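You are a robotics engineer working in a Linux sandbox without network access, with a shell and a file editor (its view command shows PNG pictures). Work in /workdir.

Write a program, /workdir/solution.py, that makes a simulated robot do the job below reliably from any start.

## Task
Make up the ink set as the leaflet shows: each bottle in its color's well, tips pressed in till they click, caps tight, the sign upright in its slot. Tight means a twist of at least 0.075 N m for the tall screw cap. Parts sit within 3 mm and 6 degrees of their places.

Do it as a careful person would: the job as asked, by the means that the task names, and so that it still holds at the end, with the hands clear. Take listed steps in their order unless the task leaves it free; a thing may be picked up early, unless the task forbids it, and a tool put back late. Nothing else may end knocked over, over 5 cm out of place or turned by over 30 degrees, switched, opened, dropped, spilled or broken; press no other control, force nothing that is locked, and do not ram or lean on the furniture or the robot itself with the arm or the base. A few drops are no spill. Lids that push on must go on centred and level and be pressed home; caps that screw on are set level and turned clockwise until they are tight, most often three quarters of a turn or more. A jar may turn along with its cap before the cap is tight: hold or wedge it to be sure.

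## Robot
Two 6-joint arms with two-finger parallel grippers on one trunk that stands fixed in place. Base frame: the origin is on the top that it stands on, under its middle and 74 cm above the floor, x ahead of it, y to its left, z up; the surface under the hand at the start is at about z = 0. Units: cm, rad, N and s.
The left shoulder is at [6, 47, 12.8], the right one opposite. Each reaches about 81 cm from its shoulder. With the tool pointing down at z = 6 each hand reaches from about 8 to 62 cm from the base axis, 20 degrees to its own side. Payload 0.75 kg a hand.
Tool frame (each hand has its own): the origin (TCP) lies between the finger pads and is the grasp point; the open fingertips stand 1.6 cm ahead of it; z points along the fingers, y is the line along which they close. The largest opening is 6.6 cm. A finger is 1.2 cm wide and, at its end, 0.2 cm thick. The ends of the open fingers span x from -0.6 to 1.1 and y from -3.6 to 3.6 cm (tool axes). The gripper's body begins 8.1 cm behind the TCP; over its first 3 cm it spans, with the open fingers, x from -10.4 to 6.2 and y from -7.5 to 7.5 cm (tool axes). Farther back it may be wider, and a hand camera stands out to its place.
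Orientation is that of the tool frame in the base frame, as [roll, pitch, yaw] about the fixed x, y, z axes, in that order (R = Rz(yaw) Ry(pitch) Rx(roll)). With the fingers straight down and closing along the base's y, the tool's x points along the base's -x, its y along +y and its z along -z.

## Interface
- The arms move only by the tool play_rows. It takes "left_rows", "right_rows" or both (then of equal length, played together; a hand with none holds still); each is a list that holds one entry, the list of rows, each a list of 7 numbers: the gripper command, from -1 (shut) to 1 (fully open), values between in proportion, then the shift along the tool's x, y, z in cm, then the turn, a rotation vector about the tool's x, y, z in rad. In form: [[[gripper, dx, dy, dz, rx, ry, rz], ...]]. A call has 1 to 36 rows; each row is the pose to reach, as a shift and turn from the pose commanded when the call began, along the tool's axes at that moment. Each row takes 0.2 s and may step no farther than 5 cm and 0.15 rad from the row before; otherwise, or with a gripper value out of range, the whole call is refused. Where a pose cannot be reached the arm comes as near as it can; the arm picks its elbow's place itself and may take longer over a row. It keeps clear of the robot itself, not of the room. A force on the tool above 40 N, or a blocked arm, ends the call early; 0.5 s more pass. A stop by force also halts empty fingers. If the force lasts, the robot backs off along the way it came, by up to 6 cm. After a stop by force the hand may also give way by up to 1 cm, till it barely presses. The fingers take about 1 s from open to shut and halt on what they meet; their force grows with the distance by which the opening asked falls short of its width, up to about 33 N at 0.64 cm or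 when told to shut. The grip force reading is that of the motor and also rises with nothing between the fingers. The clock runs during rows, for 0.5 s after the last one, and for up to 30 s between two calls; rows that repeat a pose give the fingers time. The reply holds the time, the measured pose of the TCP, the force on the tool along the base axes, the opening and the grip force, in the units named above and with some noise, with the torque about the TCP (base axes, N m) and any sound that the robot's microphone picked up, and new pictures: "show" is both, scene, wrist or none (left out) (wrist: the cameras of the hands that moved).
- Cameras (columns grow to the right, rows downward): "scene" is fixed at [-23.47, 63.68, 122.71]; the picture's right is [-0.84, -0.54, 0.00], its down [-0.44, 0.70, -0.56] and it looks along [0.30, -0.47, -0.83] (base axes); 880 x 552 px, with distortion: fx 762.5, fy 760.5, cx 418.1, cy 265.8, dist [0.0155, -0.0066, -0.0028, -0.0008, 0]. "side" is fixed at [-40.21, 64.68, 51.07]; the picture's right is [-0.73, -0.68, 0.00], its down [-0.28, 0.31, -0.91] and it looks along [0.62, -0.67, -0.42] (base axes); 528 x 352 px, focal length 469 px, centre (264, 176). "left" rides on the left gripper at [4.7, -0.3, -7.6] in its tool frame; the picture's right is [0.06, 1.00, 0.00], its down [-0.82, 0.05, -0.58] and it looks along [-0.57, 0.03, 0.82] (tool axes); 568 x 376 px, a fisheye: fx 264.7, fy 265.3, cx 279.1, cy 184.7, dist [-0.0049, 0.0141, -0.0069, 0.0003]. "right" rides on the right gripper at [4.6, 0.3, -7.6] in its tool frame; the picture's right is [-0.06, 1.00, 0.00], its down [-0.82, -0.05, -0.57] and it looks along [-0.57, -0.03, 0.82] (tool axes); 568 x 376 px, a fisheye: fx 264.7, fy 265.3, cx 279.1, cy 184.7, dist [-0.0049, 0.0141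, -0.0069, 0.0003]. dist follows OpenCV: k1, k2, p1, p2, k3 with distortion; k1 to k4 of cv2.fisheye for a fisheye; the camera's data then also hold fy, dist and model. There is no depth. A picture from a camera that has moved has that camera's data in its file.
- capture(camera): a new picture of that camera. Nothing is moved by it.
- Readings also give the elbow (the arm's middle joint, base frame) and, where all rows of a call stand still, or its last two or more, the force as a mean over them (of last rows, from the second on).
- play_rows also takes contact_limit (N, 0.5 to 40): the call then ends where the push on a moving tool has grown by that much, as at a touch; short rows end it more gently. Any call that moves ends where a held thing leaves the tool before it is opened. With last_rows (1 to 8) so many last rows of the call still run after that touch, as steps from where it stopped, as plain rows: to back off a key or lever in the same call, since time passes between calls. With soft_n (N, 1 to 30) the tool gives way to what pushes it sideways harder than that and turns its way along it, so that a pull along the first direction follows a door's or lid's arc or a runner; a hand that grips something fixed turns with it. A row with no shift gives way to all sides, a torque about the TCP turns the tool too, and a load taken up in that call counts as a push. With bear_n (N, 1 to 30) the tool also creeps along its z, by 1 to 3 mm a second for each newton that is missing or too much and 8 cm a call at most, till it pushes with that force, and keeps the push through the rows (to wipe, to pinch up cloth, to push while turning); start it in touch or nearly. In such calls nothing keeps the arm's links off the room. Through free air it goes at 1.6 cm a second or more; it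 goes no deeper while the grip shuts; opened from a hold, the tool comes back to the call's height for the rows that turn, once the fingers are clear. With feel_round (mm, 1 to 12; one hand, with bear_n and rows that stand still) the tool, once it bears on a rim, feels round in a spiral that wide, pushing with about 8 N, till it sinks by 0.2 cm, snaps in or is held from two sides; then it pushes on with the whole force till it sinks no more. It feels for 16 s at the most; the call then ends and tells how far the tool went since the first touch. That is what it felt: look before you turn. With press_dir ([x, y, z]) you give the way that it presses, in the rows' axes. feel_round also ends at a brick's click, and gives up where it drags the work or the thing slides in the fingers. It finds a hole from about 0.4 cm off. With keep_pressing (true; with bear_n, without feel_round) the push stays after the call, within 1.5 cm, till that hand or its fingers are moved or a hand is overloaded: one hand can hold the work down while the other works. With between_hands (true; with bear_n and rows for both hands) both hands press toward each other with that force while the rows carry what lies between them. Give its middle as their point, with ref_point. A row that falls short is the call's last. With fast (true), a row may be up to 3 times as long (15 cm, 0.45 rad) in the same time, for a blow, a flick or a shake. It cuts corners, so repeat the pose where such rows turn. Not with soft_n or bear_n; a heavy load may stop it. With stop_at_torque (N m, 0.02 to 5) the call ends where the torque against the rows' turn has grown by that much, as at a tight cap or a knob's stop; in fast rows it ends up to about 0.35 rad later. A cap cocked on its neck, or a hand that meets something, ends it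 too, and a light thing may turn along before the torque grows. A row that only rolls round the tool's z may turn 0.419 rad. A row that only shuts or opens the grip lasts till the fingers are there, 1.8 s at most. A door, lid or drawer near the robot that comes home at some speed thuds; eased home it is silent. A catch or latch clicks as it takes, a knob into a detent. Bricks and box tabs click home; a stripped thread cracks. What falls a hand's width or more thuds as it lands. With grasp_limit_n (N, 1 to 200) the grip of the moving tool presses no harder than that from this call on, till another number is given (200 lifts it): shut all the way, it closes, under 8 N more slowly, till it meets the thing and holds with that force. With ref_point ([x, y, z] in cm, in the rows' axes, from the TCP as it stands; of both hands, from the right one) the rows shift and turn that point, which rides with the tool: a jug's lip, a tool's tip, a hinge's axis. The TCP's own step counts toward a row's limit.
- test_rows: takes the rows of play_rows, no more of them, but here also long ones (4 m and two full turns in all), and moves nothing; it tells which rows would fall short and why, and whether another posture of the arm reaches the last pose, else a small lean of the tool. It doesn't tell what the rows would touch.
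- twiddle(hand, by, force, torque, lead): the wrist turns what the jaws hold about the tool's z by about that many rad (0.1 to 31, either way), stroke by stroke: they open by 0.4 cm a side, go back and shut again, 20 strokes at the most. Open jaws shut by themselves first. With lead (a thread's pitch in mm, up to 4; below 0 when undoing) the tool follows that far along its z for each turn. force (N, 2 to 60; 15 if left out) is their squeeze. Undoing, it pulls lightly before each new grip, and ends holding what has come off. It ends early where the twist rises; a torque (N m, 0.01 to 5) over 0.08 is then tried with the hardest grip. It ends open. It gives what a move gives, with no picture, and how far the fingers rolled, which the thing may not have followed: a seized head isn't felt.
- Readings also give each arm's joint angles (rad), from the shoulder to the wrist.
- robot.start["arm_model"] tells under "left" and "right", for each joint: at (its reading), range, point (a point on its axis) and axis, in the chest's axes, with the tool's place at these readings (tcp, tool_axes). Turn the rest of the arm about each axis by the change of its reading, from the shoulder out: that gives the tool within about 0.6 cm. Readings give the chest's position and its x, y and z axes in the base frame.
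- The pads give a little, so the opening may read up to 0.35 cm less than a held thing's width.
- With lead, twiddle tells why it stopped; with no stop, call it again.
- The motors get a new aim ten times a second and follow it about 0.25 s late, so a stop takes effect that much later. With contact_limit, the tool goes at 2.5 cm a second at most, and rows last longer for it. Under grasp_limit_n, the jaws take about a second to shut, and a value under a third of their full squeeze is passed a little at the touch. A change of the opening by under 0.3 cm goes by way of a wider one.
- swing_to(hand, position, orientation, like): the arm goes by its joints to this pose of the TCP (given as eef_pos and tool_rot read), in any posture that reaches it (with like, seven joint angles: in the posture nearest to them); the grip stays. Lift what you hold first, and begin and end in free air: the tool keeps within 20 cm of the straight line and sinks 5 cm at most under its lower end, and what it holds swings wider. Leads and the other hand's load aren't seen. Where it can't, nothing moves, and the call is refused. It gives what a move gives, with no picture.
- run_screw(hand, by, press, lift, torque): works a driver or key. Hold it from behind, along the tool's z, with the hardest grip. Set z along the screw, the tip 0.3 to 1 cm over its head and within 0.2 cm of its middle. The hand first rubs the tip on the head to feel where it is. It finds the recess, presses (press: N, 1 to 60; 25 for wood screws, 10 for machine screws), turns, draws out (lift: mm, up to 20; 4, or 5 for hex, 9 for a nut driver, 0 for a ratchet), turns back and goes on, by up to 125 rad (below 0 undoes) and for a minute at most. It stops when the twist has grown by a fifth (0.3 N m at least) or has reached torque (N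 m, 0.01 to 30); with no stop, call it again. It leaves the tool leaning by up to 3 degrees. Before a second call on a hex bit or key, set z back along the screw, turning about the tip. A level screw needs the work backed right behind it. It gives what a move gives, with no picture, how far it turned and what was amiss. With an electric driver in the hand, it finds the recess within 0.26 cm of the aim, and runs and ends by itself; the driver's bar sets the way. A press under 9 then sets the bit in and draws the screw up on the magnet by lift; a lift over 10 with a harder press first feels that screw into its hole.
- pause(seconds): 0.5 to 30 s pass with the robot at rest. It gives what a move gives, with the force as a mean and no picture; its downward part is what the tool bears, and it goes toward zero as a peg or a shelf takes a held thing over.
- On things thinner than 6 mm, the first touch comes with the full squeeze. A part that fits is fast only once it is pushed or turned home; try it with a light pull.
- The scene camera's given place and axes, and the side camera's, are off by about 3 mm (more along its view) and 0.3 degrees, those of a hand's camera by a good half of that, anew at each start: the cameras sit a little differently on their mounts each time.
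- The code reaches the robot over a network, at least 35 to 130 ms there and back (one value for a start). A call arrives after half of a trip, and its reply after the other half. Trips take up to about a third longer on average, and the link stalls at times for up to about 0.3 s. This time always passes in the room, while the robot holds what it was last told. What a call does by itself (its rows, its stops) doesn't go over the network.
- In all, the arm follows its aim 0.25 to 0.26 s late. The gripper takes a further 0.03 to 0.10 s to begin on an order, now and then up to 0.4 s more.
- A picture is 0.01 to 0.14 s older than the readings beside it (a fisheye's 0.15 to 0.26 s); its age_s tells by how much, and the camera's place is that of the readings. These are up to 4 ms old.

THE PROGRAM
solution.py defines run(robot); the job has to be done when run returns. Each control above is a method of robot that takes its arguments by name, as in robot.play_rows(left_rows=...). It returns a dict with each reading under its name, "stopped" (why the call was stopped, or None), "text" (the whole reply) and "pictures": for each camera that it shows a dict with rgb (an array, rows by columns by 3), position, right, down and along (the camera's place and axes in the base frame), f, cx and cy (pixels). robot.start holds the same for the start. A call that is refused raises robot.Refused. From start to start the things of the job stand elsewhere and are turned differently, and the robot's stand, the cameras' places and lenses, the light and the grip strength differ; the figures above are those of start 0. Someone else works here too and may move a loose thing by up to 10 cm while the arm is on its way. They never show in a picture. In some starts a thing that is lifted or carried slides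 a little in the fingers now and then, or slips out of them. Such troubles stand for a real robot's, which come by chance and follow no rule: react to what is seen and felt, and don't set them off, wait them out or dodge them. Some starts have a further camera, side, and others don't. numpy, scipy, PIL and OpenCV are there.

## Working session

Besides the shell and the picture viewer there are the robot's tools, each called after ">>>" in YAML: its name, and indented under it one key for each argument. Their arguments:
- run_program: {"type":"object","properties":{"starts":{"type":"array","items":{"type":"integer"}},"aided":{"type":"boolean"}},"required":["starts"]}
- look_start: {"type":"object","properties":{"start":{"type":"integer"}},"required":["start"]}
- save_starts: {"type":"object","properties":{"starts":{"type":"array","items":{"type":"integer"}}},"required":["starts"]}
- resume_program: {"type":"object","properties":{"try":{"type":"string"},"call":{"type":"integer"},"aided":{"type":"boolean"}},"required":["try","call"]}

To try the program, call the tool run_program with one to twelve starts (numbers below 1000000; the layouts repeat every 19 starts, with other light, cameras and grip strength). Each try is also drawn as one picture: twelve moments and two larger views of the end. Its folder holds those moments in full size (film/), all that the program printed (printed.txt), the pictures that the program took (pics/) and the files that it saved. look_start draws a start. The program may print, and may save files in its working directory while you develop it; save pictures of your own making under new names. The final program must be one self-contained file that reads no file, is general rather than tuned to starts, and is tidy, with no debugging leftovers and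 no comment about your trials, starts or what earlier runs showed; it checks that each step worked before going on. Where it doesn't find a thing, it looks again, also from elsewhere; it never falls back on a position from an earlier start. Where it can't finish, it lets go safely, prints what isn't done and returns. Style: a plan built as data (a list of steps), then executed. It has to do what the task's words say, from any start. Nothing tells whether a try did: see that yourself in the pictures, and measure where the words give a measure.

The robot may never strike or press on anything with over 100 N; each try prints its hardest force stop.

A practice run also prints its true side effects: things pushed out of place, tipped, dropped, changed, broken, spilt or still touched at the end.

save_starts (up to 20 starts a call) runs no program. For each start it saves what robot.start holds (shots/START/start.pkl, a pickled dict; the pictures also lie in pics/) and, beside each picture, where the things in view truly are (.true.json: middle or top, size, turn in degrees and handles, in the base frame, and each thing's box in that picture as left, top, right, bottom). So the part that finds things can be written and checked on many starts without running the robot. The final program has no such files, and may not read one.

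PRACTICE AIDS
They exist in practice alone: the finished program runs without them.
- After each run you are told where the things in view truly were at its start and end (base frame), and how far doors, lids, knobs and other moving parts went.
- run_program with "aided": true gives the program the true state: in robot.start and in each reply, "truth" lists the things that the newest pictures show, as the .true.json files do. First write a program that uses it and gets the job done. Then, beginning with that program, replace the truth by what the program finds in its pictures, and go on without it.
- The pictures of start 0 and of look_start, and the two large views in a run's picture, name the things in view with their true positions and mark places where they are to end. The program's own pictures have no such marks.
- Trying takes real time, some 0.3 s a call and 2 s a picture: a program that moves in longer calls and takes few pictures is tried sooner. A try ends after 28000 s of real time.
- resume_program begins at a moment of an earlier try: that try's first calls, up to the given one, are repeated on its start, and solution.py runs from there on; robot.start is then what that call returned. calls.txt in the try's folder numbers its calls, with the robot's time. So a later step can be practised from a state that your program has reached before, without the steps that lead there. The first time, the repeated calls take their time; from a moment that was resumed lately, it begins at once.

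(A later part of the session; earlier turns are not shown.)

```bash
cd /workdir/dev; cat src/p5*.py src/p6*.py
```

```text
# ---------------------------------------------------------------------------------------------
# An arm: kinematics, self-calibration, and moves that allow for the joints' friction
# ---------------------------------------------------------------------------------------------

WAIST, SHOULDER, ELBOW, FOREARM, WRIST, ROLL = range(6)
UPPER_ARM, FOREARM_LENGTH, HAND_LENGTH = (5.955, 0, 30.0), 30.0, 19.97
JOINT_LOW = np.array([-1.2, -1.3, 0.31, -2.0, 0.25, -2.9])
JOINT_HIGH = np.array([2.4, 1.25, 2.9, 2.0, 2.18, 2.9])
STIFFNESS = np.array([43, 265, 227, 10.4, 37, 10.4])  # N m per rad
HOME = np.array([0.1, -0.45, 1.9, 0, 1.6, 0])
JOINT = np.eye(6)
WIDEST = 6.6

# How far the true arm is likely to differ from its readings: the six joints' zeros, the place of its
# foot, the place and turn of its tool, and the sag of shoulder and elbow.
ERROR_SPREAD = np.r_[[0.02, 0.012, 0.012, 0.05, 0.05, 0.04], [0.8, 0.8, 0.4], [0.12] * 3, [0.003] * 3, [0.012] * 2]
POSE_NOISE = np.r_[[0.04] * 3, [0.002] * 3]

# The hand in the tool frame.  A finger is given by cuts across it: z, x from and to, and y from and to,
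# counted from its pad.  Behind the fingers come the rail, the two cameras and the body.
FINGER = np.array([[1.63, -0.2, 0.92, 0, 0.25], [0.9, -0.45, 1.1, 0.03, 0.5], [0, -0.75, 1.35, 0.12, 0.95],
                   [-1, -1.1, 1.6, 0.2, 1.45], [-2, -1.45, 1.9, 0.3, 1.9], [-3, -1.8, 2.2, 0.3, 2.4],
                   [-4, -2.15, 2.5, 0.3, 2.9], [-5, -2.5, 2.8, 0.3, 3.6], [-6.2, -2.6, 2.8, 0.3, 3.6]])
HAND_BLOCKS = [((-2, -7.5, -10), (2.6, 7.5, -7)), ((3.5, -1.4, -9.5), (6.2, 1.4, -7)),
               ((-11.3, -2.5, -13), (-4, 2.5, -8.1)), ((-4, -2.8, -22), (2.2, 2.8, -10))]


def skin(low, high, step=1.4):
    grid = np.array(list(itertools.product(*(np.linspace(a, b, int((b - a) / step) + 2) for a, b in zip(low, high)))))
    return grid[((grid == low) | (grid == high)).any(1)]


HAND_POINTS = np.vstack([skin(*corners) for corners in HAND_BLOCKS])
FINGER_POINTS = np.unique(np.vstack([skin((x0, y0, z), (x1, y1, z), 1.0) for z, x0, x1, y0, y1 in FINGER]), axis=0)


def both_fingers(points, opening):
    return [(points + Y * opening / 2) * (1, side, 1) for side in (-1, 1)]


class Trouble(Exception):
    """A step has not worked out."""


class Arm:
    def __init__(self, robot, side):
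        self.robot, self.side, self.base = robot, side, np.eye(4)
        self.part = self.held = None  # what the fingers hold, and its pose in the tool frame
        self.sign = 1 if side == "right" else -1
        self.shoulder = np.add(robot.start["arm_model"][side]["point"][1], robot.start["chest position"])
        self.errors, self.covariance = np.zeros(len(ERROR_SPREAD)), np.diag(ERROR_SPREAD ** 2)
        self.balance = np.ones(3)
        self.asked_opening, self.clicks = WIDEST, 0
        self.note(robot.start)
        self.aim = self.easy_aim()
        self.mount = inverse(self.nominal(self.q)) @ camera_pose(robot.start["pictures"][side])

    # Kinematics

    def links(self, q):
        """Frames of the elbow, the wrist and the tool in the robot's base frame."""
        elbow = shift(*self.shoulder) @ turn(Z * self.sign * q[WAIST]) @ turn(Y * q[SHOULDER]) @ shift(*UPPER_ARM)
        wrist = elbow @ turn(Y * q[ELBOW]) @ shift(z=FOREARM_LENGTH)
        tool = wrist @ turn(Z * self.sign * q[FOREARM]) @ turn(Y * q[WRIST]) @ turn(Z * self.sign * q[ROLL])
        return elbow, wrist, tool @ shift(z=HAND_LENGTH)

    def nominal(self, q):
        return self.links(q)[2]

    def tool_at(self, q, errors=None):
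        """Where the tool truly is in the world at these joint readings."""
        e = self.errors if errors is None else errors
        angles = q + e[:6]
        forearm = np.sin(q[SHOULDER] + q[ELBOW])
        angles[SHOULDER] += e[15] * (np.sin(q[SHOULDER] + 0.2) + 0.6 * forearm - 1)
        angles[ELBOW] += e[16] * (forearm - 1)
        return self.base @ shift(*e[6:9]) @ self.nominal(angles) @ shift(*e[9:12]) @ turn(e[12:15])

    @property
    def tool(self):
        return self.tool_at(self.q)

    def foot(self):
        place = self.base @ shift(*self.shoulder[:2]) @ shift(*self.errors[6:8])
        return [post(10.5, 0, 1.5, place), post(7.5, 0, 8, place), post(5, 0, 15, place)]

    def limbs(self):
        elbow, wrist, _ = (apply(self.base, frame[:3, 3]) for frame in self.links(self.q))
        return [rod(apply(self.base, self.shoulder), elbow, 6), rod(elbow, wrist, 5)]

    def hand(self):
        return [block((-11.5, -7.5, -14), (6.5, 7.5, -6), self.tool), block((-4, -6, -23), (3, 6, 2), self.tool)]

    def nominal_joints(self, pose):
        x, y, z = pose[:3, 3] - HAND_LENGTH * pose[:3, 2] - self.shoulder
        upper, crook = np.linalg.norm(UPPER_ARM), np.arctan2(UPPER_ARM[0], UPPER_ARM[2])
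        cosine = (x * x + y * y + z * z - upper ** 2 - FOREARM_LENGTH ** 2) / (2 * upper * FOREARM_LENGTH)
        bend, bearing = np.arccos(np.clip(cosine, -1, 1)), np.arctan2(y, x)
        slope = np.arctan2(np.hypot(x, y), z)
        slope -= np.arctan2(FOREARM_LENGTH * np.sin(bend), upper + FOREARM_LENGTH * np.cos(bend))
        m = (turn(Z * bearing) @ turn(Y * (slope + bend))).T @ pose
        return np.array([self.sign * bearing, slope - crook, bend + crook, self.sign * np.arctan2(m[1, 2], m[0, 2]),
                         np.arccos(np.clip(m[2, 2], -1, 1)), self.sign * np.arctan2(m[2, 1], -m[2, 0])])

    def joints_for(self, tool, margin=0.0):
        """The joint readings that truly bring the tool to this pose, or None if it is out of reach."""
        q = self.nominal_joints(inverse(self.base @ shift(*self.errors[6:9])) @ tool
                                @ inverse(shift(*self.errors[9:12]) @ turn(self.errors[12:15]))) - self.errors[:6]
        forearm = np.sin(q[SHOULDER] + q[ELBOW])
        q[ELBOW] -= self.errors[16] * (forearm - 1)
        q[SHOULDER] -= self.errors[15] * (np.sin(q[SHOULDER] + 0.2) + 0.6 * forearm - 1)
        inside = (q > JOINT_LOW + margin).all() and (q < JOINT_HIGH - margin).all()
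        return q if inside else None

    def reach(self, tool):
        q = self.joints_for(tool)
        if q is None:
            raise Trouble(f"the {self.side} hand does not reach there")
        return q

    def swung(self, q, height):
        """Joint readings with the tool that much higher by the shoulder alone."""
        return q - JOINT[SHOULDER] * height / np.linalg.norm(self.nominal(q)[:2, 3] - self.shoulder[:2])

    def lifted(self, q, height):
        """Joint readings with the tool that much higher: straight up, unless the arm is at full stretch."""
        straight = self.joints_for(raised(self.tool_at(q), height))
        return straight if straight is not None and min(straight[ELBOW], q[ELBOW]) > 0.5 else self.swung(q, height)

    # Moves

    @staticmethod
    def slack(q):
        """By how much each joint rests beyond its aim after it has moved up, and down, in angle."""
        stretch = np.sin(q[SHOULDER] + 0.2) + np.sin(q[SHOULDER] + q[ELBOW])
        return np.array([[-2.7, 8 * stretch - 10, 1, -3, -4, -3], [2.7, 22 * stretch + 6, 15, 3, 4, 3]]) / 1000

    def note(self, reply):
        """Take in a reply.  The tool's pose is read more finely than the joints, so it refines them."""
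        self.reply = reply
        self.clicks += "snap" in str(reply.get("heard"))
        self.opening = reply[f"{self.side}_opening"]
        coarse = np.delete(reply[f"{self.side}_joint angles"], 2)
        pose = shift(*reply[f"{self.side}_eef_pos"])
        pose[:3, :3] = Rotation.from_euler("xyz", reply[f"{self.side}_tool_rot"]).as_matrix()
        weights = np.repeat([1 / 0.008, 1 / 0.0004], 3)
        rows = pose_jacobian(self.nominal, coarse) * weights[:, None]
        miss = twist_between(self.nominal(coarse), pose) * weights
        self.q = coarse + np.linalg.solve(rows.T @ rows + np.eye(6) / 0.001 ** 2, rows.T @ miss)

    def play(self, aims, rest=0, show=None, **options):
        """Send the motors through these aims.  Tells whether the robot went all the way."""
        steps, last = [], self.aim
        for aim in aims:
            twist = twist_between(self.nominal(last), self.nominal(aim))
            count = max(np.linalg.norm(twist[:3]) / 4.6, np.linalg.norm(twist[3:]) / 0.142)
            if not np.any((aim - last)[:ROLL]):
                count = abs(aim - last)[ROLL] / 0.4
            steps += list(np.linspace(last, aim, int(count) + 2)[1:])
            last = aim
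        steps += [last] * rest
        while steps:
            batch, steps = steps[:36], steps[36:]
            origin = inverse(self.nominal(self.aim))
            moves = [origin @ self.nominal(aim) for aim in batch]
            rows = [np.r_[2 * self.asked_opening / WIDEST - 1, move[:3, 3], rotvec(move)].tolist() for move in moves]
            if show and not steps:
                options["show"] = show
            reply = self.robot.play_rows(**{f"{self.side}_rows": [rows]}, **options)
            self.aim = batch[-1]
            self.note(reply)
            if reply["stopped"] or any("out of reach" in key for key in reply):
                self.aim = self.q
                return False
        return True

    def easy_aim(self):
        """The aim at which the joints stay where they are and push on nothing."""
        return self.q - self.slack(self.q).mean(0)

    def relax(self):
        self.play([self.easy_aim()])

    def aims_for(self, path):
        aims, last, aim = [], self.q, self.aim
        for q in path:
            rising, falling = self.slack(q)
            aim = np.where(q > last + 1e-6, q - rising, np.where(q < last - 1e-6, q - falling, aim))
            aims.append(aim)
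            last = q
        return aims

    def follow(self, path, rest=1):
        """Move through these joint readings in free air, and learn from where the joints come to rest."""
        aims = self.aims_for(path)
        driven = aims[-1] != self.aim
        if not self.play(aims, rest):
            raise Trouble(f"the {self.side} arm was stopped on its way")
        miss = self.q - path[-1]
        TRACE("  follow", self.side, len(path), miss * 1000, twist_between(self.tool_at(path[-1]), self.tool)[:3] * 10)
        self.aim = self.aim + driven * (miss - 0.6 * np.clip(miss, -0.006, 0.006))

    def rise(self, height):
        self.follow(self.line_to(self.lifted(self.q, height), step=1.5))

    def settle(self, goal, point, within, leeway=0.1):
        """Come down to a pose from a little above it, so that this point of the tool is in its place.

        The shoulder lowers it and the hand's joints, which move most finely, line it up.  Friction keeps
        the other joints where they are.
        """
        joints = JOINT[[FOREARM, WRIST, SHOULDER]]
        for attempt in range(12):
            miss = twist_between(self.tool @ shift(*point), goal @ shift(*point))
            slopes = pose_jacobian(lambda q: self.tool_at(q) @ shift(*point), self.q)[:3] @ joints.T
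            height, sideways = -miss[2], np.linalg.norm(miss[:3] - slopes[:, 2] * miss[2] / slopes[2, 2])
            astray = sideways > within * (1 + attempt / 12)
            TRACE("  settle", miss * np.repeat([10, 57], 3), round(sideways * 10, 1))
            if attempt < 3 and (sideways > 0.45 or np.linalg.norm(miss[3:]) > 0.04 or height < -2 * leeway):
                self.follow(self.line_to(self.swung(self.reach(goal), max(height, 0.4)), step=0.7))
            elif astray or height > leeway:
                change = np.linalg.solve(slopes, miss[:3])[:2]
                change *= astray * (np.abs(change) * np.linalg.norm(slopes[:, :2], axis=0) > within / 2)
                drop = min(0.8 * height, max(0.3, 0.45 * height)) * (height > leeway)
                self.follow([self.swung(self.q + change @ joints[:2], -drop)])
            else:
                break

    def push(self, depth, force):
        """Go on down by the shoulder until the tool has sunk that deep, bears with that force, or something clicks."""
        start, top, clicks = self.q, self.tool[2, 3], self.clicks
        give = -pose_jacobian(self.tool_at, start)[2] / 100 / STIFFNESS  # rad of aim for each newton
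        origin = np.where(JOINT[SHOULDER], self.aims_for([self.swung(start, -0.01)])[0], self.easy_aim())
        bearing = 0.0
        for down in itertools.count(0.3, 0.4):
            asked = (self.swung(start, -down) - start)[SHOULDER]
            went = self.play([origin + np.where(JOINT[SHOULDER], asked, (bearing + 1) * give + 0.6 * (start - self.q))])
            bearing = max((asked - (self.q - start)[SHOULDER]) / give[SHOULDER], 0)
            TRACE("  push", round(top - self.tool[2, 3], 2), "N", round(bearing, 1), (self.q - start) * 1000, self.tool[:2, 3], self.reply[self.side + "_wrist_force"], self.opening)
            if not went or top - self.tool[2, 3] > depth or bearing > force or self.clicks > clicks:
                break

    def line_to(self, goal, start=None, step=3.0):
        """Joint readings along the joints' straight way to a goal."""
        start = self.q if start is None else start
        poses = [self.nominal(q) for q in np.linspace(start, goal, 5)]
        twists = np.array([twist_between(*pair) for pair in zip(poses, poses[1:])])
        length = max(np.linalg.norm(twists[:, :3], axis=1).max() / step, np.linalg.norm(twists[:, 3:], axis=1).max() / 0.135)
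        return list(np.linspace(start, goal, int(4 * length) + 2)[1:])

    def set_jaws(self, opening, **options):
        self.asked_opening = float(np.clip(opening, 0, WIDEST))
        return self.play([self.aim], **options)

    # The hand's camera

    def calibrate_mount(self, picture):
        """Find how the camera sits on its mount from where the empty fingers show."""
        view = View(picture, self.mount, self.balance)
        fit = fit_pose([view], finger_edges(self.opening), np.eye(4), np.zeros(3), np.eye(6)[:, :3] * 0.17)
        if fit.share > 0.5:
            self.mount = inverse(fit.pose) @ self.mount
        return fit.share > 0.5

    def view(self, picture, solids, others):
        """Place a picture by the station's edges in it, which also refines the arm's calibration."""
        slopes = pose_jacobian(lambda errors: self.tool_at(self.q, errors) @ self.mount, self.errors)
        doubt = slopes @ self.covariance @ slopes.T + np.diag(POSE_NOISE ** 2)
        expected = self.tool @ self.mount
        view = View(picture, expected, self.balance, solids)
        for outline in both_fingers(np.vstack([FINGER_OUTLINE, FINGER_ROOT]), self.opening):
            view.cover(apply(self.tool, outline))
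        if np.trace(doubt[3:, 3:]) > 0.03 ** 2:
            angles = np.radians(np.arange(-9, 9.1, 1.0))
            guesses = np.array([nudged(self.tool, np.r_[0, 0, 0, spin]) @ inverse(self.tool)
                                for spin in itertools.product(angles, angles, angles[::2])])
            view.pose = inverse(best_well_match(view, guesses)[0]) @ expected
            self.balance = self.balance * view.whiten()
        fit = fit_pose([view], station_edges, np.eye(4), view.eye, np.linalg.cholesky(doubt), others)
        view.pose = inverse(fit.pose) @ view.pose
        gain = self.covariance @ slopes.T @ np.linalg.inv(doubt)
        self.errors = self.errors + gain @ twist_between(expected, view.pose)
        self.covariance = self.covariance - gain @ (doubt - fit.covariance) @ gain.T
        TRACE("  view", self.side, fit.found, round(fit.share, 2), twist_between(self.tool, view.pose @ inverse(self.mount)) * np.repeat([1, 57], 3), twist_between(expected, view.pose) * np.repeat([1, 57], 3))
        return view


# ---------------------------------------------------------------------------------------------
# Choosing grips
# ---------------------------------------------------------------------------------------------

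TILT_STEP = np.radians(7.5)
TILTS = [TILT_STEP * count for count in sorted(range(-19, 20), key=abs)]

# A hold is a part's pose, spun so that the grip applies to it.  A move takes a part from one hold to another.
Hold = namedtuple("Hold", "cost pose")
Move = namedtuple("Move", "cost arm grip source target")


def grip_pose(kind, tilt):
    """The tool in a part's frame, with the fingers at this angle to its axis."""
    return shift(z=kind.grip + 0.25 * abs(np.sin(2 * tilt))) @ pointing_down(0, tilt) @ inverse(shift(*kind.pad))


def jaws_for(kind):
    return 2 * kind.radius + 1.5


def arm_room(arm, q):
    """How far the arm stays from the walls, and the bracket on its hand from its own forearm."""
    elbow, wrist, tool = arm.links(q)
    bends = apply(arm.base, [apply(elbow, -X * UPPER_ARM[0]), elbow[:3, 3], wrist[:3, 3]])
    bracket = apply(tool, box_corners(*HAND_BLOCKS[2]))
    return min(Obstacles(WALLS).clearance(bends, 9) - 3.5, Obstacles([rod(elbow[:3, 3], wrist[:3, 3], 3)]).clearance(bracket))


class NoGrip(Trouble):
    """A part cannot be gripped where it is."""


class GripPlanner:
    def __init__(self, arms, kind, solids):
        self.arms, self.kind = arms, kind
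        self.things, self.floors = Obstacles(solids), Obstacles(FLOORS)
        self.known = {}

    def strain(self, arm, tool):
        """How awkward this pose of the open hand is; infinite if it is out of reach or has no room."""
        q = arm.joints_for(tool, 0.06) if tool[2, 2] < -0.45 else None
        if q is None or q[ELBOW] < 0.45:
            return np.inf
        body = apply(tool, HAND_POINTS)
        fingers = apply(tool, np.vstack(both_fingers(FINGER_POINTS, jaws_for(self.kind))))
        if self.floors.clearance(fingers) < 0.03 or self.floors.clearance(body) < 0.5 or arm_room(arm, q) < 2:
            return np.inf
        room = min(self.things.clearance(fingers, 1.5), self.things.clearance(body, 2.0) - 0.5)
        if room < 0.2:
            return np.inf
        return (0.4 / room + 0.6 / (q[ELBOW] - 0.2) + 2 * max(0, 0.7 - q[WRIST]) + max(0, q[ELBOW] - 2.4)
                + 0.1 * abs(q[FOREARM]) + 0.02 * q[ROLL] ** 2)

    def hold(self, arm, pose, tilt):
        key = arm.side, pose.tobytes(), tilt
            spun = [pose @ turn(Z * spin) for spin in self.kind.spins]
            self.known[key] = cheapest(Hold(self.strain(arm, one @ grip_pose(self.kind, tilt)), one)
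                                       for one in spun if abs(one[2, 1]) < 0.25)

    def move(self, source, target, steepest):
        best = None
        for tilt, arm in itertools.product(TILTS, self.arms):
            cost = 1.2 * abs(tilt) + tilt ** 2 if target[2, 2] > 0.9 else 0.1 * abs(np.cos(tilt))
            if abs(tilt) <= steepest and not (best and best.cost < cost + 0.5):
                first = self.hold(arm, source, tilt)
                second = first and self.hold(arm, target, tilt)
                if second:
                    cost += first.cost + second.cost
                    best = cheapest([best, Move(cost, arm, grip_pose(self.kind, tilt), first.pose, second.pose)])
        return best

    def first_move(self, source, goal, spots):
        """The first move on the shortest way to a goal, which may set the part down on free spots meanwhile."""
        upright = [standing(*spot) for spot in spots]
        fallen = [lying(self.kind, *spot, yaw) for spot in spots for yaw in ANY_TURN[::2]]
        for stops in itertools.chain([()], zip(upright + fallen), itertools.product(fallen, upright)):
            moves = []
            for start, end in zip((source, *stops), (*stops, goal)):
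                moves.append(all(moves) and self.move(start, end, 0.7 if end is goal else np.pi))
            if all(moves):
                return moves[0], not stops
        raise NoGrip(f"there is no room to grip the {self.kind.name}")


def cheapest(choices):
    return min((choice for choice in choices if choice and choice.cost < np.inf), key=lambda choice: choice.cost, default=None)
```

```bash
cd /workdir/dev; cat src/p7*.py src/p9*.py
```

```text
# ---------------------------------------------------------------------------------------------
# The bench: what stands where, getting about, looking and searching
# ---------------------------------------------------------------------------------------------

# Poses (place, facing, tilt) of the right hand, mirrored for the left: over the tray for calibrating,
# and in the robot's base frame for a first survey of the table.
CALIBRATION_POSES = [((-5, -8, 19), 1.0, 0), ((-5, -3, 17), -0.2, 0.1), ((-2, -10, 18), 2.2, 0.35)]
SURVEY_POSES = [((22, -28, 19), 2.9, 0), ((13, -27, 19), -0.2, 0), ((33, -30, 19), -0.1, 0), ((44, -38, 19), 1.4, 0)]


class Bench:
    def __init__(self, robot):
        self.robot = robot
        self.arms = [Arm(robot, "left"), Arm(robot, "right")]
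        self.base, self.fixed, self.views = np.eye(4), [], []
        self.bottles = {name: Part(f"{name} bottle", BOTTLE, bottle_edges(colour), bottle_contrast(colour), 0.3)
                        for name, colour in COLOURS.items()}
        self.tips = [Part("tip", TIP, tip_edges, tip_contrast, 0.35) for _ in COLOURS]
        self.caps = [Part("cap", CAP, cap_edges, cap_contrast, 0.6) for _ in COLOURS]
        self.sign = Part("sign", SIGN, sign_edges, cap_contrast, 0.4)
        self.parts = [*self.bottles.values(), *self.caps, *self.tips, self.sign]

    def solids(self, *left_out):
        parts = [part for part in self.parts if part.pose is not None and part not in left_out]
        return self.fixed + [solid for part in parts for solid in moved(part.pose, part.kind.solids)]

    def other(self, arm):
        return self.arms[arm is self.arms[0]]

    def table_cells(self, step):
        """Spots on the table that a hand can reach."""
        cells = square_grid(70, step)
        own = apply(inverse(self.base), cells)
        reach = np.min([np.linalg.norm(own[:, :2] - arm.shoulder[:2], axis=1) for arm in self.arms], axis=0)
        return clear_of(self.fixed, cells[(own[:, 0] > -4) & (np.abs(own[:, 1]) < 56) & (reach < 66), :2], 0.35)

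    def free_spots(self, part):
        """Level spots with room around them, on which a part can be set down."""
        cells = clear_of(self.solids(part), self.table_cells(2), 4.5)
        around = floor_height(cells[:, None] + circle(4.5, 0, 8)[:, :2])
        cells = cells[(np.ptp(around, axis=1) == 0) & (apply(inverse(self.base), np.c_[cells, around[:, 0]])[:, 0] > 12)]
        points = np.c_[cells, floor_height(cells) + 1]
        room = Obstacles(self.solids(part)).distances(points).min(0)
        reach = np.array([np.linalg.norm(points - apply(self.base, arm.shoulder), axis=1) for arm in self.arms])
        scores = np.minimum(room, 8) - 0.1 * np.linalg.norm(points - part.middle, axis=1) + 2 * (reach.max(0) < 56)
        scores -= 0.3 * np.maximum(np.abs(reach.min(0) - 40) - 8, 0)
        return [spot for spot, _ in itertools.islice(peaks(scores + 100, cells, 9, 0), 10)]

    # Getting about

    def travel(self, arm, goal):
        """Take a hand to these joint readings by the lowest way that is clear of everything."""
        other = self.other(arm)
        obstacles = Obstacles(FLOORS + self.solids(arm.part) + other.limbs() + other.hand())
        clouds = [HAND_POINTS, np.vstack([points for opening in (arm.opening, max(arm.asked_opening, arm.opening * bool(arm.part)))
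                                          for points in both_fingers(FINGER_POINTS, opening)])]
        if arm.part:
            clouds += [apply(arm.held @ solid.pose, skin(-solid.half, solid.half)) for solid in arm.part.kind.solids]

        def room(q):
            tool = arm.tool_at(q)
            return min(arm_room(arm, q), *(obstacles.clearance(apply(tool, cloud)) for cloud in clouds))

        needed = min(room(arm.q), room(goal), 2.2) - 0.3
        for up, down in sorted(itertools.product((0, 3, 6, 10, 15), repeat=2), key=sum):
            corners = [arm.q] + [arm.lifted(q, height) for q, height in ((arm.q, up), (goal, down)) if height] + [goal]
            path = [q for start, end in zip(corners, corners[1:]) for q in arm.line_to(end, start)]
            if all(room(q) > needed for q in path):
                TRACE("travel", arm.side, up, down, round(needed, 1), goal)
                return arm.follow(path)
        raise Trouble(f"the {arm.side} hand has no clear way")

    def go_home(self, arm):
        if np.abs(arm.q - HOME).max() > 0.1:
            self.travel(arm, HOME)

    def visit(self, arm, goal):
        self.go_home(self.other(arm))
        self.travel(arm, goal)

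    # Looking

    def look(self, arm):
        arm.play([arm.aim], show="wrist")
        if arm.side not in arm.reply["pictures"]:
            raise Trouble(f"the {arm.side} camera gave no picture")
        if arm.part:
            arm.part.pose = arm.tool @ arm.held
        other = self.other(arm)
        return arm.view(arm.reply["pictures"][arm.side], arm.limbs() + other.limbs() + other.hand(), self.solids()[len(STATION):])

    def look_at(self, point, earlier, arms=None, distances=(10, 14, 18)):
        """Take a close picture of a point from a side that the earlier views have not shown."""
        sights = [unit(view.eye - point) for view in earlier if view.scale(point) > 11 and view.sees(point[None], None)[0]]
        solids = self.solids()
        blockers = Obstacles([solid for solid in solids if Obstacles([solid]).clearance(point[None]) > 0.2])
        for distance in distances:
            choices = []
            for arm in arms or self.arms:
                other = self.other(arm)
                obstacles = Obstacles(FLOORS + solids + (other.limbs() + other.hand() if arms else []))
                hand = np.vstack([HAND_POINTS, *both_fingers(FINGER_POINTS, WIDEST)])
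                for facing, tilt in itertools.product(ANY_TURN[::2], (0, 0.25, 0.5)):
                    tool = shift(*point) @ pointing_down(facing, tilt) @ shift(z=-distance - 2 * tilt)
                    q, eye = arm.joints_for(tool, 0.1), apply(tool, arm.mount[:3, 3])
                    if (q is not None and arm_room(arm, q) > 2 and not blockers.hide(eye, point[None])[0]
                            and obstacles.clearance(apply(tool, hand)) > 2.2):
                        novelty = min([np.linalg.norm(unit(eye - point) - sight) for sight in sights] + [0.6])
                        choices.append((novelty + 0.2 * tilt - 0.04 * np.abs(q - arm.q).sum(), arm, q))
            if choices:
                _, arm, q = max(choices, key=lambda choice: choice[0])
                arm.asked_opening = WIDEST
                (self.travel if arms else self.visit)(arm, q)
                return [self.look(arm)]
        return []

    def fixed_views(self):
        """Pictures of the room's cameras, with the arms out of the way."""
        for arm in self.arms:
            self.go_home(arm)
        robot = [solid for arm in self.arms for solid in arm.limbs() + arm.hand()]
        views = []
        for name in {"scene", "side"} & set(self.robot.start["pictures"]):
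            picture = self.robot.capture(camera=name)["pictures"][name]
            view = View(picture, self.base @ camera_pose(picture), np.ones(3), robot)
            view.whiten()
            spread = np.diag([0.8, 0.8, 0.5, 0.006, 0.006, 0.01])
            fit = fit_pose([view], station_edges, np.eye(4), np.zeros(3), spread, self.solids()[len(STATION):])
            view.pose = inverse(fit.pose) @ view.pose
            views.append(view)
        return views

    def find_station(self):
        for arm in self.arms:
            arm.follow(arm.line_to(HOME))
        guesses = np.array([shift(32 + x, y) @ turn(Z * yaw) for x, y, _ in square_grid(16, 0.8)
                            for yaw in np.linspace(-0.3, 0.3, 7)])
        for name in sorted({"scene", "side"} & set(self.robot.start["pictures"])):
            picture = self.robot.capture(camera=name)["pictures"][name]
            view = View(picture, camera_pose(picture), np.ones(3))
            guess = best_well_match(view, guesses)[0]
            fit = fit_pose([view], station_edges, guess, guess[:3, 3], np.diag([0.8, 0.8, 0.3, 0.005, 0.005, 0.05]))
            TRACE("station", fit.pose[:3, 3], heading(fit.pose[:, 0]), fit.share)
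            if fit.share > 0.3:
                break
        else:
            raise Trouble("the tray is not to be seen")
        self.base = inverse(shift(*fit.pose[:2, 3]) @ turn(Z * heading(fit.pose[:, 0])))
        for arm in self.arms:
            arm.base = self.base
        self.fixed = STATION + FIXTURES + WALLS + moved(self.base, MAST) + [solid for arm in self.arms for solid in arm.foot()]
        self.sign.pose = SIGN_IN_HOLDER

    def survey(self):
        """Calibrate both arms on the tray, and look the table over."""
        self.views = []
        for arm in self.arms:
            arm.calibrate_mount(self.robot.start["pictures"][arm.side])
            for frame, poses in ((np.eye(4), CALIBRATION_POSES), (self.base, SURVEY_POSES)):
                for (x, y, z), facing, tilt in poses:
                    q = arm.joints_for(frame @ shift(x, y * arm.sign, z) @ pointing_down(facing * arm.sign, tilt))
                    if q is not None and arm_room(arm, q) > 2:
                        self.visit(arm, q)
                        self.views.append(self.look(arm))
        self.views += self.fixed_views()
        self.search([part for part in self.parts if part.pose is None], self.views)

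    def search(self, parts, views, near=None):
        """Find these parts in the views, taking more until they show: at doubtful spots, then where little was seen."""
        cells, rough, visited = self.table_cells(0.4), self.table_cells(2), []
        for attempt in range(24):
            if near is not None:
                radius = 13 if attempt < 6 else 25 if attempt < 12 else 200
                cells, rough = (grid[np.linalg.norm(grid - near[:2], axis=1) < radius]
                                for grid in (self.table_cells(0.4), self.table_cells(2)))
            doubts = []
            for _, alike in itertools.groupby([part for part in parts if part.pose is None], lambda part: part.name):
                doubts += detect(views, list(alike), cells, self.solids())
            if all(part.pose is not None for part in parts):
                return
            doubts = [(worth, spot) for worth, spot in doubts if sum(np.linalg.norm(spot - old) < 3 for old in visited) < 2]
            if doubts:
                point = max(doubts, key=lambda doubt: doubt[0])[1]
            else:
                point = self.least_seen(clear_of(self.solids(), rough, 0.35), views, visited)
            TRACE("search", [part.name for part in parts if part.pose is None], point, len(doubts))
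            visited.append(point)
            views += self.look_at(point, views)

    def least_seen(self, cells, views, visited):
        points = np.c_[cells, floor_height(cells) + 1]
        cover = sum(view.sees(points, view.blockers(self.solids())) * (view.scale(points) / 12) ** 2 for view in views)
        cover = cover + sum(np.linalg.norm(points - old, axis=1) < 6 for old in visited)
        near = np.linalg.norm(cells[:, None] - cells, axis=-1) < 6
        return points[(near @ (np.exp(-cover) * np.ones(len(cells)))).argmax()]




# ---------------------------------------------------------------------------------------------
# The plan
# ---------------------------------------------------------------------------------------------

Step = namedtuple("Step", "goal action arguments needs")
ATTEMPTS = 5


def make_plan():
    """The leaflet's steps in its order, each taken through the wells from left to right."""
    colours = sorted(COLOURS, key=lambda name: (-COLOURS[name].well[1], -COLOURS[name].well[0]))
    return [Step("tray found", Job.find_station, (), None),
            Step("table surveyed", Job.survey, (), "tray found"),
            *(Step(f"{name} bottle in its well", Job.seat_bottle, (name,), "table surveyed") for name in colours),
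            *(Step(f"{name} tip clicked in", Job.press_tip_in, (name,), f"{name} bottle in its well") for name in colours),
            *(Step(f"{name} cap tight", Job.screw_cap_on, (name,), f"{name} tip clicked in") for name in colours),
            Step("sign in its slot", Job.stand_sign, (), "table surveyed"),
            Step("hands clear", Job.clear_hands, (), "tray found")]


def carry_out(job, step):
    for _ in range(ATTEMPTS):
        try:
            TRACE("STEP", step.goal, CHECKPOINT(job, step))
            step.action(job, *step.arguments)
            return True
        except (Trouble, job.robot.Refused) as trouble:
            print(f"{step.goal}: {trouble}")
            TRACE("TROUBLE", trouble)
            with contextlib.suppress(Trouble, job.robot.Refused):
                job.recover()
    return False


def run(robot):
    job, done = Job(robot), {None}
    for step in make_plan():
        if step.needs in done and carry_out(job, step):
            done.add(step.goal)
        else:
            print(f"Not done: {step.goal}")
```

```bash
cd /workdir/dev; cat src/p8*.py; cat build.py; cat ed.py; cat tr
```

```text
# ---------------------------------------------------------------------------------------------
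# Handling parts
# ---------------------------------------------------------------------------------------------

class Job(Bench):
    def __init__(self, robot):
        super().__init__(robot)
        self.taken_from = None
        self.on_bottle = {}  # the tip and the cap that have been put on each bottle

    def lose(self, part, why):
        part.lost_at, part.pose, part.fitted = part.middle, None, False
        self.on_bottle = {key: other for key, other in self.on_bottle.items() if other is not part}
        raise Trouble(f"the {part.name} {why}")

    def confirm(self, part, views, doubt=0.25):
        """Check in fresh views that a part rests where it is thought to, and refine its pose."""
        sighting = refined(views, part, part.pose, self.solids(part), doubt)
        newest = best_of(views[-1:], part, [sighting.pose], np.zeros((1, 3)), self.solids(part))
        TRACE("confirm", part.name, round(sighting.score, 2), round(newest.score, 2), round(newest.weight), twist_between(part.pose, sighting.pose) * np.repeat([10, 57], 3), ERROR(part, sighting.pose), KEEP("confirm", part, views, part.pose, sighting.pose, self.solids(part)))
        if newest.score < 0.4 * part.sure and newest.weight > 4:
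            self.lose(part, "is not where it was")
        part.pose = sighting.pose

    def locate(self, parts):
        """Look again for those of these parts whose place is not known."""
        for part in parts:
            if part.pose is None:
                views = self.views if part.lost_at is None else self.look_at(part.lost_at, [])
                self.search([part], views, part.lost_at)

    def close_on(self, arm, part):
        arm.set_jaws(0)
        TRACE("closed", part.name, arm.opening)
        if not self.is_holding(arm, part):
            arm.set_jaws(jaws_for(part.kind))
            self.lose(part, "was not between the fingers")

    @staticmethod
    def is_holding(arm, part):
        return max(2 * part.kind.radius - 0.5, 0.03) < arm.opening < 2 * part.kind.radius + 0.2

    def reach_round(self, arm, part, grip):
        """Bring the open fingers round a part, looking at it twice on the way."""
        arm.asked_opening, views = jaws_for(part.kind), []
        self.visit(arm, arm.lifted(arm.reach(part.pose @ grip), part.kind.height - part.kind.grip + 3))
        views.append(self.look(arm))
        self.confirm(part, views)
        arm.follow(arm.line_to(arm.swung(arm.reach(part.pose @ grip), 0.5), step=1.2))
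        views.append(self.look(arm))
        self.confirm(part, views, 0.12)
        arm.settle(part.pose @ grip, part.kind.pad, 0.08)

    def pick(self, part, move):
        arm, part.pose = move.arm, move.source
        TRACE("PICK", part.name, arm.side, "tilt", round(np.degrees(np.arctan2(move.grip[0, 2], -move.grip[2, 2]))), "cost", round(move.cost, 2), part.middle, "UL"[lean(part.pose) > 1], "->", move.target[:3, 3], "UL"[lean(move.target) > 1])
        self.reach_round(arm, part, move.grip)
        self.close_on(arm, part)
        pad = shift(*part.kind.pad)
        slip = twist_between(pad, inverse(arm.tool) @ part.pose @ move.grip @ pad)
        TRACE("slip", slip * np.repeat([10, 57], 3))
        arm.held = nudged(pad, slip * (1, 0, 1, 0, 1, 0)) @ inverse(move.grip @ pad)  # the fingers centre and align it
        arm.part, self.taken_from = part, part.pose
        arm.rise(5)

    def check_hold(self, arm):
        """See whether the held part is still there, and how it has slid in the fingers."""
        view, part = self.look(arm), arm.part
        if not self.is_holding(arm, part):
            raise Trouble(f"the {part.name} has slipped")
        tool = view.pose @ inverse(arm.mount)
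        spread = np.zeros((6, 3))
        spread[:3, 0], spread[:3, 1], spread[3:, 2] = 0.1 * tool[:3, 0], 0.1 * tool[:3, 2], 0.03 * tool[:3, 1]
        fit = fit_pose([view], part.edges, tool @ arm.held, apply(tool, part.kind.pad), spread)
        TRACE("inhand", part.name, fit.found, round(fit.share, 2), twist_between(arm.held, inverse(tool) @ fit.pose) * np.repeat([10, 57], 3), ERROR(part, tool @ arm.held), ERROR(part, fit.pose), KEEP("inhand", part, [view], tool @ arm.held, fit.pose, tool))
        arm.held = inverse(tool) @ fit.pose
        return arm.tool @ inverse(tool)

    def lower(self, arm, target, depth, force, offset=np.zeros(3)):
        """Lower the held part to a pose that lies that deep within an opening.  Tells by how much it falls short."""
        def mouth():
            return raised(shift(*offset) @ target, depth + 0.2) @ inverse(arm.held)

        if np.linalg.norm(twist_between(arm.tool, mouth())[:3]) > 2.5:
            self.travel(arm, arm.lifted(arm.reach(mouth()), 3))
            self.check_hold(arm)
        arm.follow(arm.line_to(arm.swung(arm.reach(mouth()), 0.7), step=1.0))
        correction = self.check_hold(arm)
        arm.settle(correction @ mouth(), arm.held[:3, 3])
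        arm.push(depth + 0.5, force)
        TRACE("LOWERED", arm.part.name, offset, twist_between(target, arm.tool @ arm.held) * np.repeat([10, 57], 3))
        if not self.is_holding(arm, arm.part):
            raise Trouble(f"the {arm.part.name} has slipped")
        return (arm.tool @ arm.held)[2, 3] - target[2, 3]

    def insert(self, arm, target, force, close_enough):
        """Put the held part into its place, feeling round if it catches."""
        for offset in np.vstack([np.zeros((2, 3)), circle(0.2, 0, 4)]):
            if self.lower(arm, target, arm.part.kind.depth, force, offset) < close_enough:
                return
            arm.relax()
        raise Trouble(f"the {arm.part.name} does not go in")

    def let_go(self, arm, pose):
        part = arm.part
        arm.relax()
        arm.set_jaws(jaws_for(part.kind))
        arm.part, part.pose = None, pose
        arm.rise(part.kind.height - part.kind.grip + 3)

    def fetch(self, part, goal):
        """Take up a part in a grip that fits its goal, if need be by way of free spots on the table."""
        for _ in range(4):
            planner = GripPlanner(self.arms, part.kind, self.solids(part))
            move, direct = planner.first_move(part.pose, goal, [] if part.kind is SIGN else self.free_spots(part))
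            self.pick(part, move)
            if direct:
                return move.arm, move.target
            self.lower(move.arm, move.target, 0, 3)
            self.let_go(move.arm, move.target)
        raise Trouble(f"the {part.name} cannot be brought to its place")

    def recover(self):
        """After trouble: put back what is still held, note what is gone, and lift the hands clear."""
        for arm in self.arms:
            arm.relax()
            if arm.part:
                with contextlib.suppress(Trouble):
                    if self.is_holding(arm, arm.part):
                        arm.rise(3)
                        self.lower(arm, self.taken_from, arm.part.kind.depth * (arm.part is self.sign), 3)
                        self.let_go(arm, self.taken_from)
            if arm.part:
                part, arm.part = arm.part, None
                part.lost_at, part.pose = np.r_[arm.tool[:2, 3], floor_height(arm.tool[:2, 3]) + 1], None
                arm.set_jaws(jaws_for(part.kind))
            if arm.asked_opening == 0:
                arm.set_jaws(arm.opening + 1.5)
            if arm.tool[2, 3] < 16:
                arm.rise(5)

    # The steps of the job

    def seat_bottle(self, colour):
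        bottle = self.bottles[colour]
        self.locate([bottle])
        if bottle.pose is None:
            raise Trouble(f"the {bottle.name} is not to be found")
        arm, target = self.fetch(bottle, shift(*COLOURS[colour].well, TRAY_Z))
        self.insert(arm, target, 4, 0.6)
        self.let_go(arm, target)
        self.confirm(bottle, [self.look(arm)], 0.05)
        bottle.fitted = True

    def fetch_any(self, parts, goal):
        """Take up the leftmost spare one of these parts that can be brought to the goal."""
        spare = [part for part in parts if not part.fitted]
        self.locate(spare)
        for part in sorted((part for part in spare if part.pose is not None), key=lambda part: -part.middle[1]):
            with contextlib.suppress(NoGrip):
                return self.fetch(part, goal)
        raise Trouble(f"there is no {parts[0].name} within reach")

    def press_tip_in(self, colour):
        goal = raised(self.bottles[colour].pose, TIP_HOME)
        tip = self.on_bottle.get((colour, "tip"))
        clicks = sum(arm.clicks for arm in self.arms)
        if tip:  # it is in the neck already, so the fingertips can bear on its shoulder
            arm, tip.pose, grip = self.grip_from_above(tip, raised(grip_pose(TIP, 0), 1.3))
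            self.reach_round(arm, tip, grip)
            arm.set_jaws(0)
            arm.push(1.2, 22)
            arm.part = tip
        else:
            arm, target = self.fetch_any(self.tips, goal)
            self.insert(arm, target, 16, 0.45)
            self.on_bottle[colour, "tip"], arm.part.fitted = arm.part, True
        clicked = sum(arm.clicks for arm in self.arms) > clicks
        self.let_go(arm, goal if clicked else raised(goal, 0.3))
        if not clicked:
            raise Trouble("the tip has not clicked")

    def put_cap_on(self, colour):
        arm, target = self.fetch_any(self.caps, raised(self.bottles[colour].pose, CAP_LOOSE))
        cap = arm.part
        self.insert(arm, target, 4, 0.4)
        self.on_bottle[colour, "cap"], cap.fitted, cap.turned = cap, True, 0.0
        self.let_go(arm, target)

    def grip_from_above(self, part, grip):
        """The nearer arm, a spin of the part's pose, and a grip that is as upright as that arm's reach allows."""
        arm = min(self.arms, key=lambda arm: np.linalg.norm(arm.foot()[0].pose[:3, 3] - part.middle))
        pose = shift(*part.pose[:3, 3]) @ turn(Z * heading(part.middle - arm.foot()[0].pose[:3, 3]))
        for tilt in np.arange(0, 0.15, 0.01):
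            leaning = grip @ shift(z=1) @ turn(Y * -tilt) @ shift(z=-1)
            if arm.joints_for(pose @ leaning, 0.13) is not None:
                TRACE("above", arm.side, tilt, arm.joints_for(pose @ leaning))
                return arm, pose, leaning
        raise Trouble(f"no hand reaches the {part.name} from above")

    def screw_cap_on(self, colour):
        if (colour, "cap") not in self.on_bottle:
            self.put_cap_on(colour)
        cap = self.on_bottle[colour, "cap"]
        arm, cap.pose, grip = self.grip_from_above(cap, shift(z=3.1) @ pointing_down(0, 0))
        grip = grip @ turn(Z * -STROKE / 2)
        self.reach_round(arm, cap, grip)
        wound_back = arm.q
        while True:
            self.close_on(arm, cap)
            tight, angle = self.twist(arm)
            cap.turned += angle
            cap.pose[2, 3] = TRAY_Z + np.interp(cap.turned, (0, THREAD), (CAP_LOOSE, CAP_TIGHT))
            TRACE("TWISTED", tight, round(cap.turned, 2), arm.tool[:3, 3])
            arm.relax()
            arm.set_jaws(jaws_for(CAP))
            if tight or cap.turned > 2 * THREAD:
                break
            arm.follow([arm.q + JOINT[ROLL] * (wound_back - arm.q)])
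            arm.settle(cap.pose @ grip, CAP.pad, 0.08)
        arm.rise(5)
        if not tight or cap.turned < THREAD / 2:
            raise Trouble("the cap does not screw down")
        self.confirm(cap, [self.look(arm)], 0.1)

    def twist(self, arm):
        """Turn the gripped cap clockwise by one stroke.  Tells whether it came tight, and how far it went."""
        start, clockwise, stops = arm.q, JOINT[ROLL] * arm.sign, 0
        arm.play(arm.aims_for([arm.swung(arm.q, -0.3)]))
        while stops < 2 and (arm.q - start) @ clockwise < STROKE - 0.25 * (not stops):
            left = STROKE - (arm.q - start) @ clockwise
            angles = np.arange(1, 7) * 0.025 if stops else np.arange(0.15, left, 0.15)
            free = arm.play([arm.aim + clockwise * angle for angle in angles], stop_at_torque=0.12)
            stops = 0 if free else stops + 1
            TRACE("  twist", free, round((arm.q - start) @ clockwise, 3), round((arm.aim - arm.q) @ clockwise, 3), arm.reply[arm.side + "_wrist_torque"], arm.reply[arm.side + "_wrist_force"], arm.tool[:3, 3], arm.opening)
        return stops == 2, (arm.q - start) @ clockwise

    def stand_sign(self):
        sign, views = self.sign, []
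        sign.pose = SIGN_IN_HOLDER if sign.pose is None else sign.pose
        for _ in range(2):
            views += self.look_at(sign.middle, views)
        self.confirm(sign, views)
        arm, target = self.fetch(sign, SIGN_IN_SLOT)
        self.insert(arm, target, 4, 0.45)
        self.let_go(arm, target)
        self.confirm(sign, [self.look(arm)])
        sign.fitted = True

    def clear_hands(self):
        for arm in self.arms:
            self.go_home(arm)


STROKE, THREAD = 5.0, 4 * np.pi
"""build.py final | build.py [only=regex] [resume=try:call] [extra files]"""
import glob,sys,re
src=''.join(open(f).read() for f in sorted(glob.glob('/workdir/dev/src/p*.py')))
if sys.argv[1:]==['final']:
    src=''.join(l for l in src.splitlines(True) if 'TRACE(' not in l).rstrip()+'\n'
else:
    o=dict(a.split('=',1) for a in sys.argv[1:] if '=' in a);r=o.get('resume','').split(':')
    src+=''.join(open(f).read() for f in sys.argv[1:] if '=' not in f)+open('/workdir/dev/harness.py').read()
    src+=f"_MOST={o.get('most',3)};_SECS={o.get('secs',2400)};_ONLY={o.get('only')!r};_RESUME={(r[0],int(r[1])) if r[0] else None}\n"
compile(src,'s','exec');open('/workdir/solution.py','w').write(src);print(len(src.splitlines()),'lines')
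import re
def sub(f,old,new,count=1):
    p='/workdir/dev/'+(f if '.' in f else __import__('glob').glob(f'/workdir/dev/src/{f}*')[0][13:]);s=open(p).read()
    assert s.count(old)>=1,(f,old[:60]);assert count!=1 or s.count(old)==1,(f,'many',old[:60]);open(p,'w').write(s.replace(old,new))
def func(f,name,new):
    """replace a def (method or function) by name"""
    p=__import__('glob').glob(f'/workdir/dev/src/{f}*')[0];L=open(p).read().split('\n')
    i=[k for k,l in enumerate(L) if re.match(rf'\s*def {name}\(',l)];assert len(i)==1,(name,i);i=i[0];ind=len(L[i])-len(L[i].lstrip())
    j=i+1
    while j<len(L) and (not L[j].strip() or len(L[j])-len(L[j].lstrip())>ind): j+=1
    while not L[j-1].strip(): j-=1
    new=new.strip('\n')
    if not new:
        while j<len(L) and not L[j].strip(): j+=1
    L[i:j]=new.split('\n') if new else [];open(p,'w').write('\n'.join(L))
#!/bin/bash
# tr run from to [exclude regex]
awk -F'[[ ]' -v a=$2 -v b=$3 '$2>=a && $2<=b' /workdir/runs/$1/trace.txt | grep -Ev "${4:-follow|settle| view }" | sed -E 's/ +/ /g; s/\[ /[/g; s/ \]/]/g' | cut -c1-${W:-170}
```

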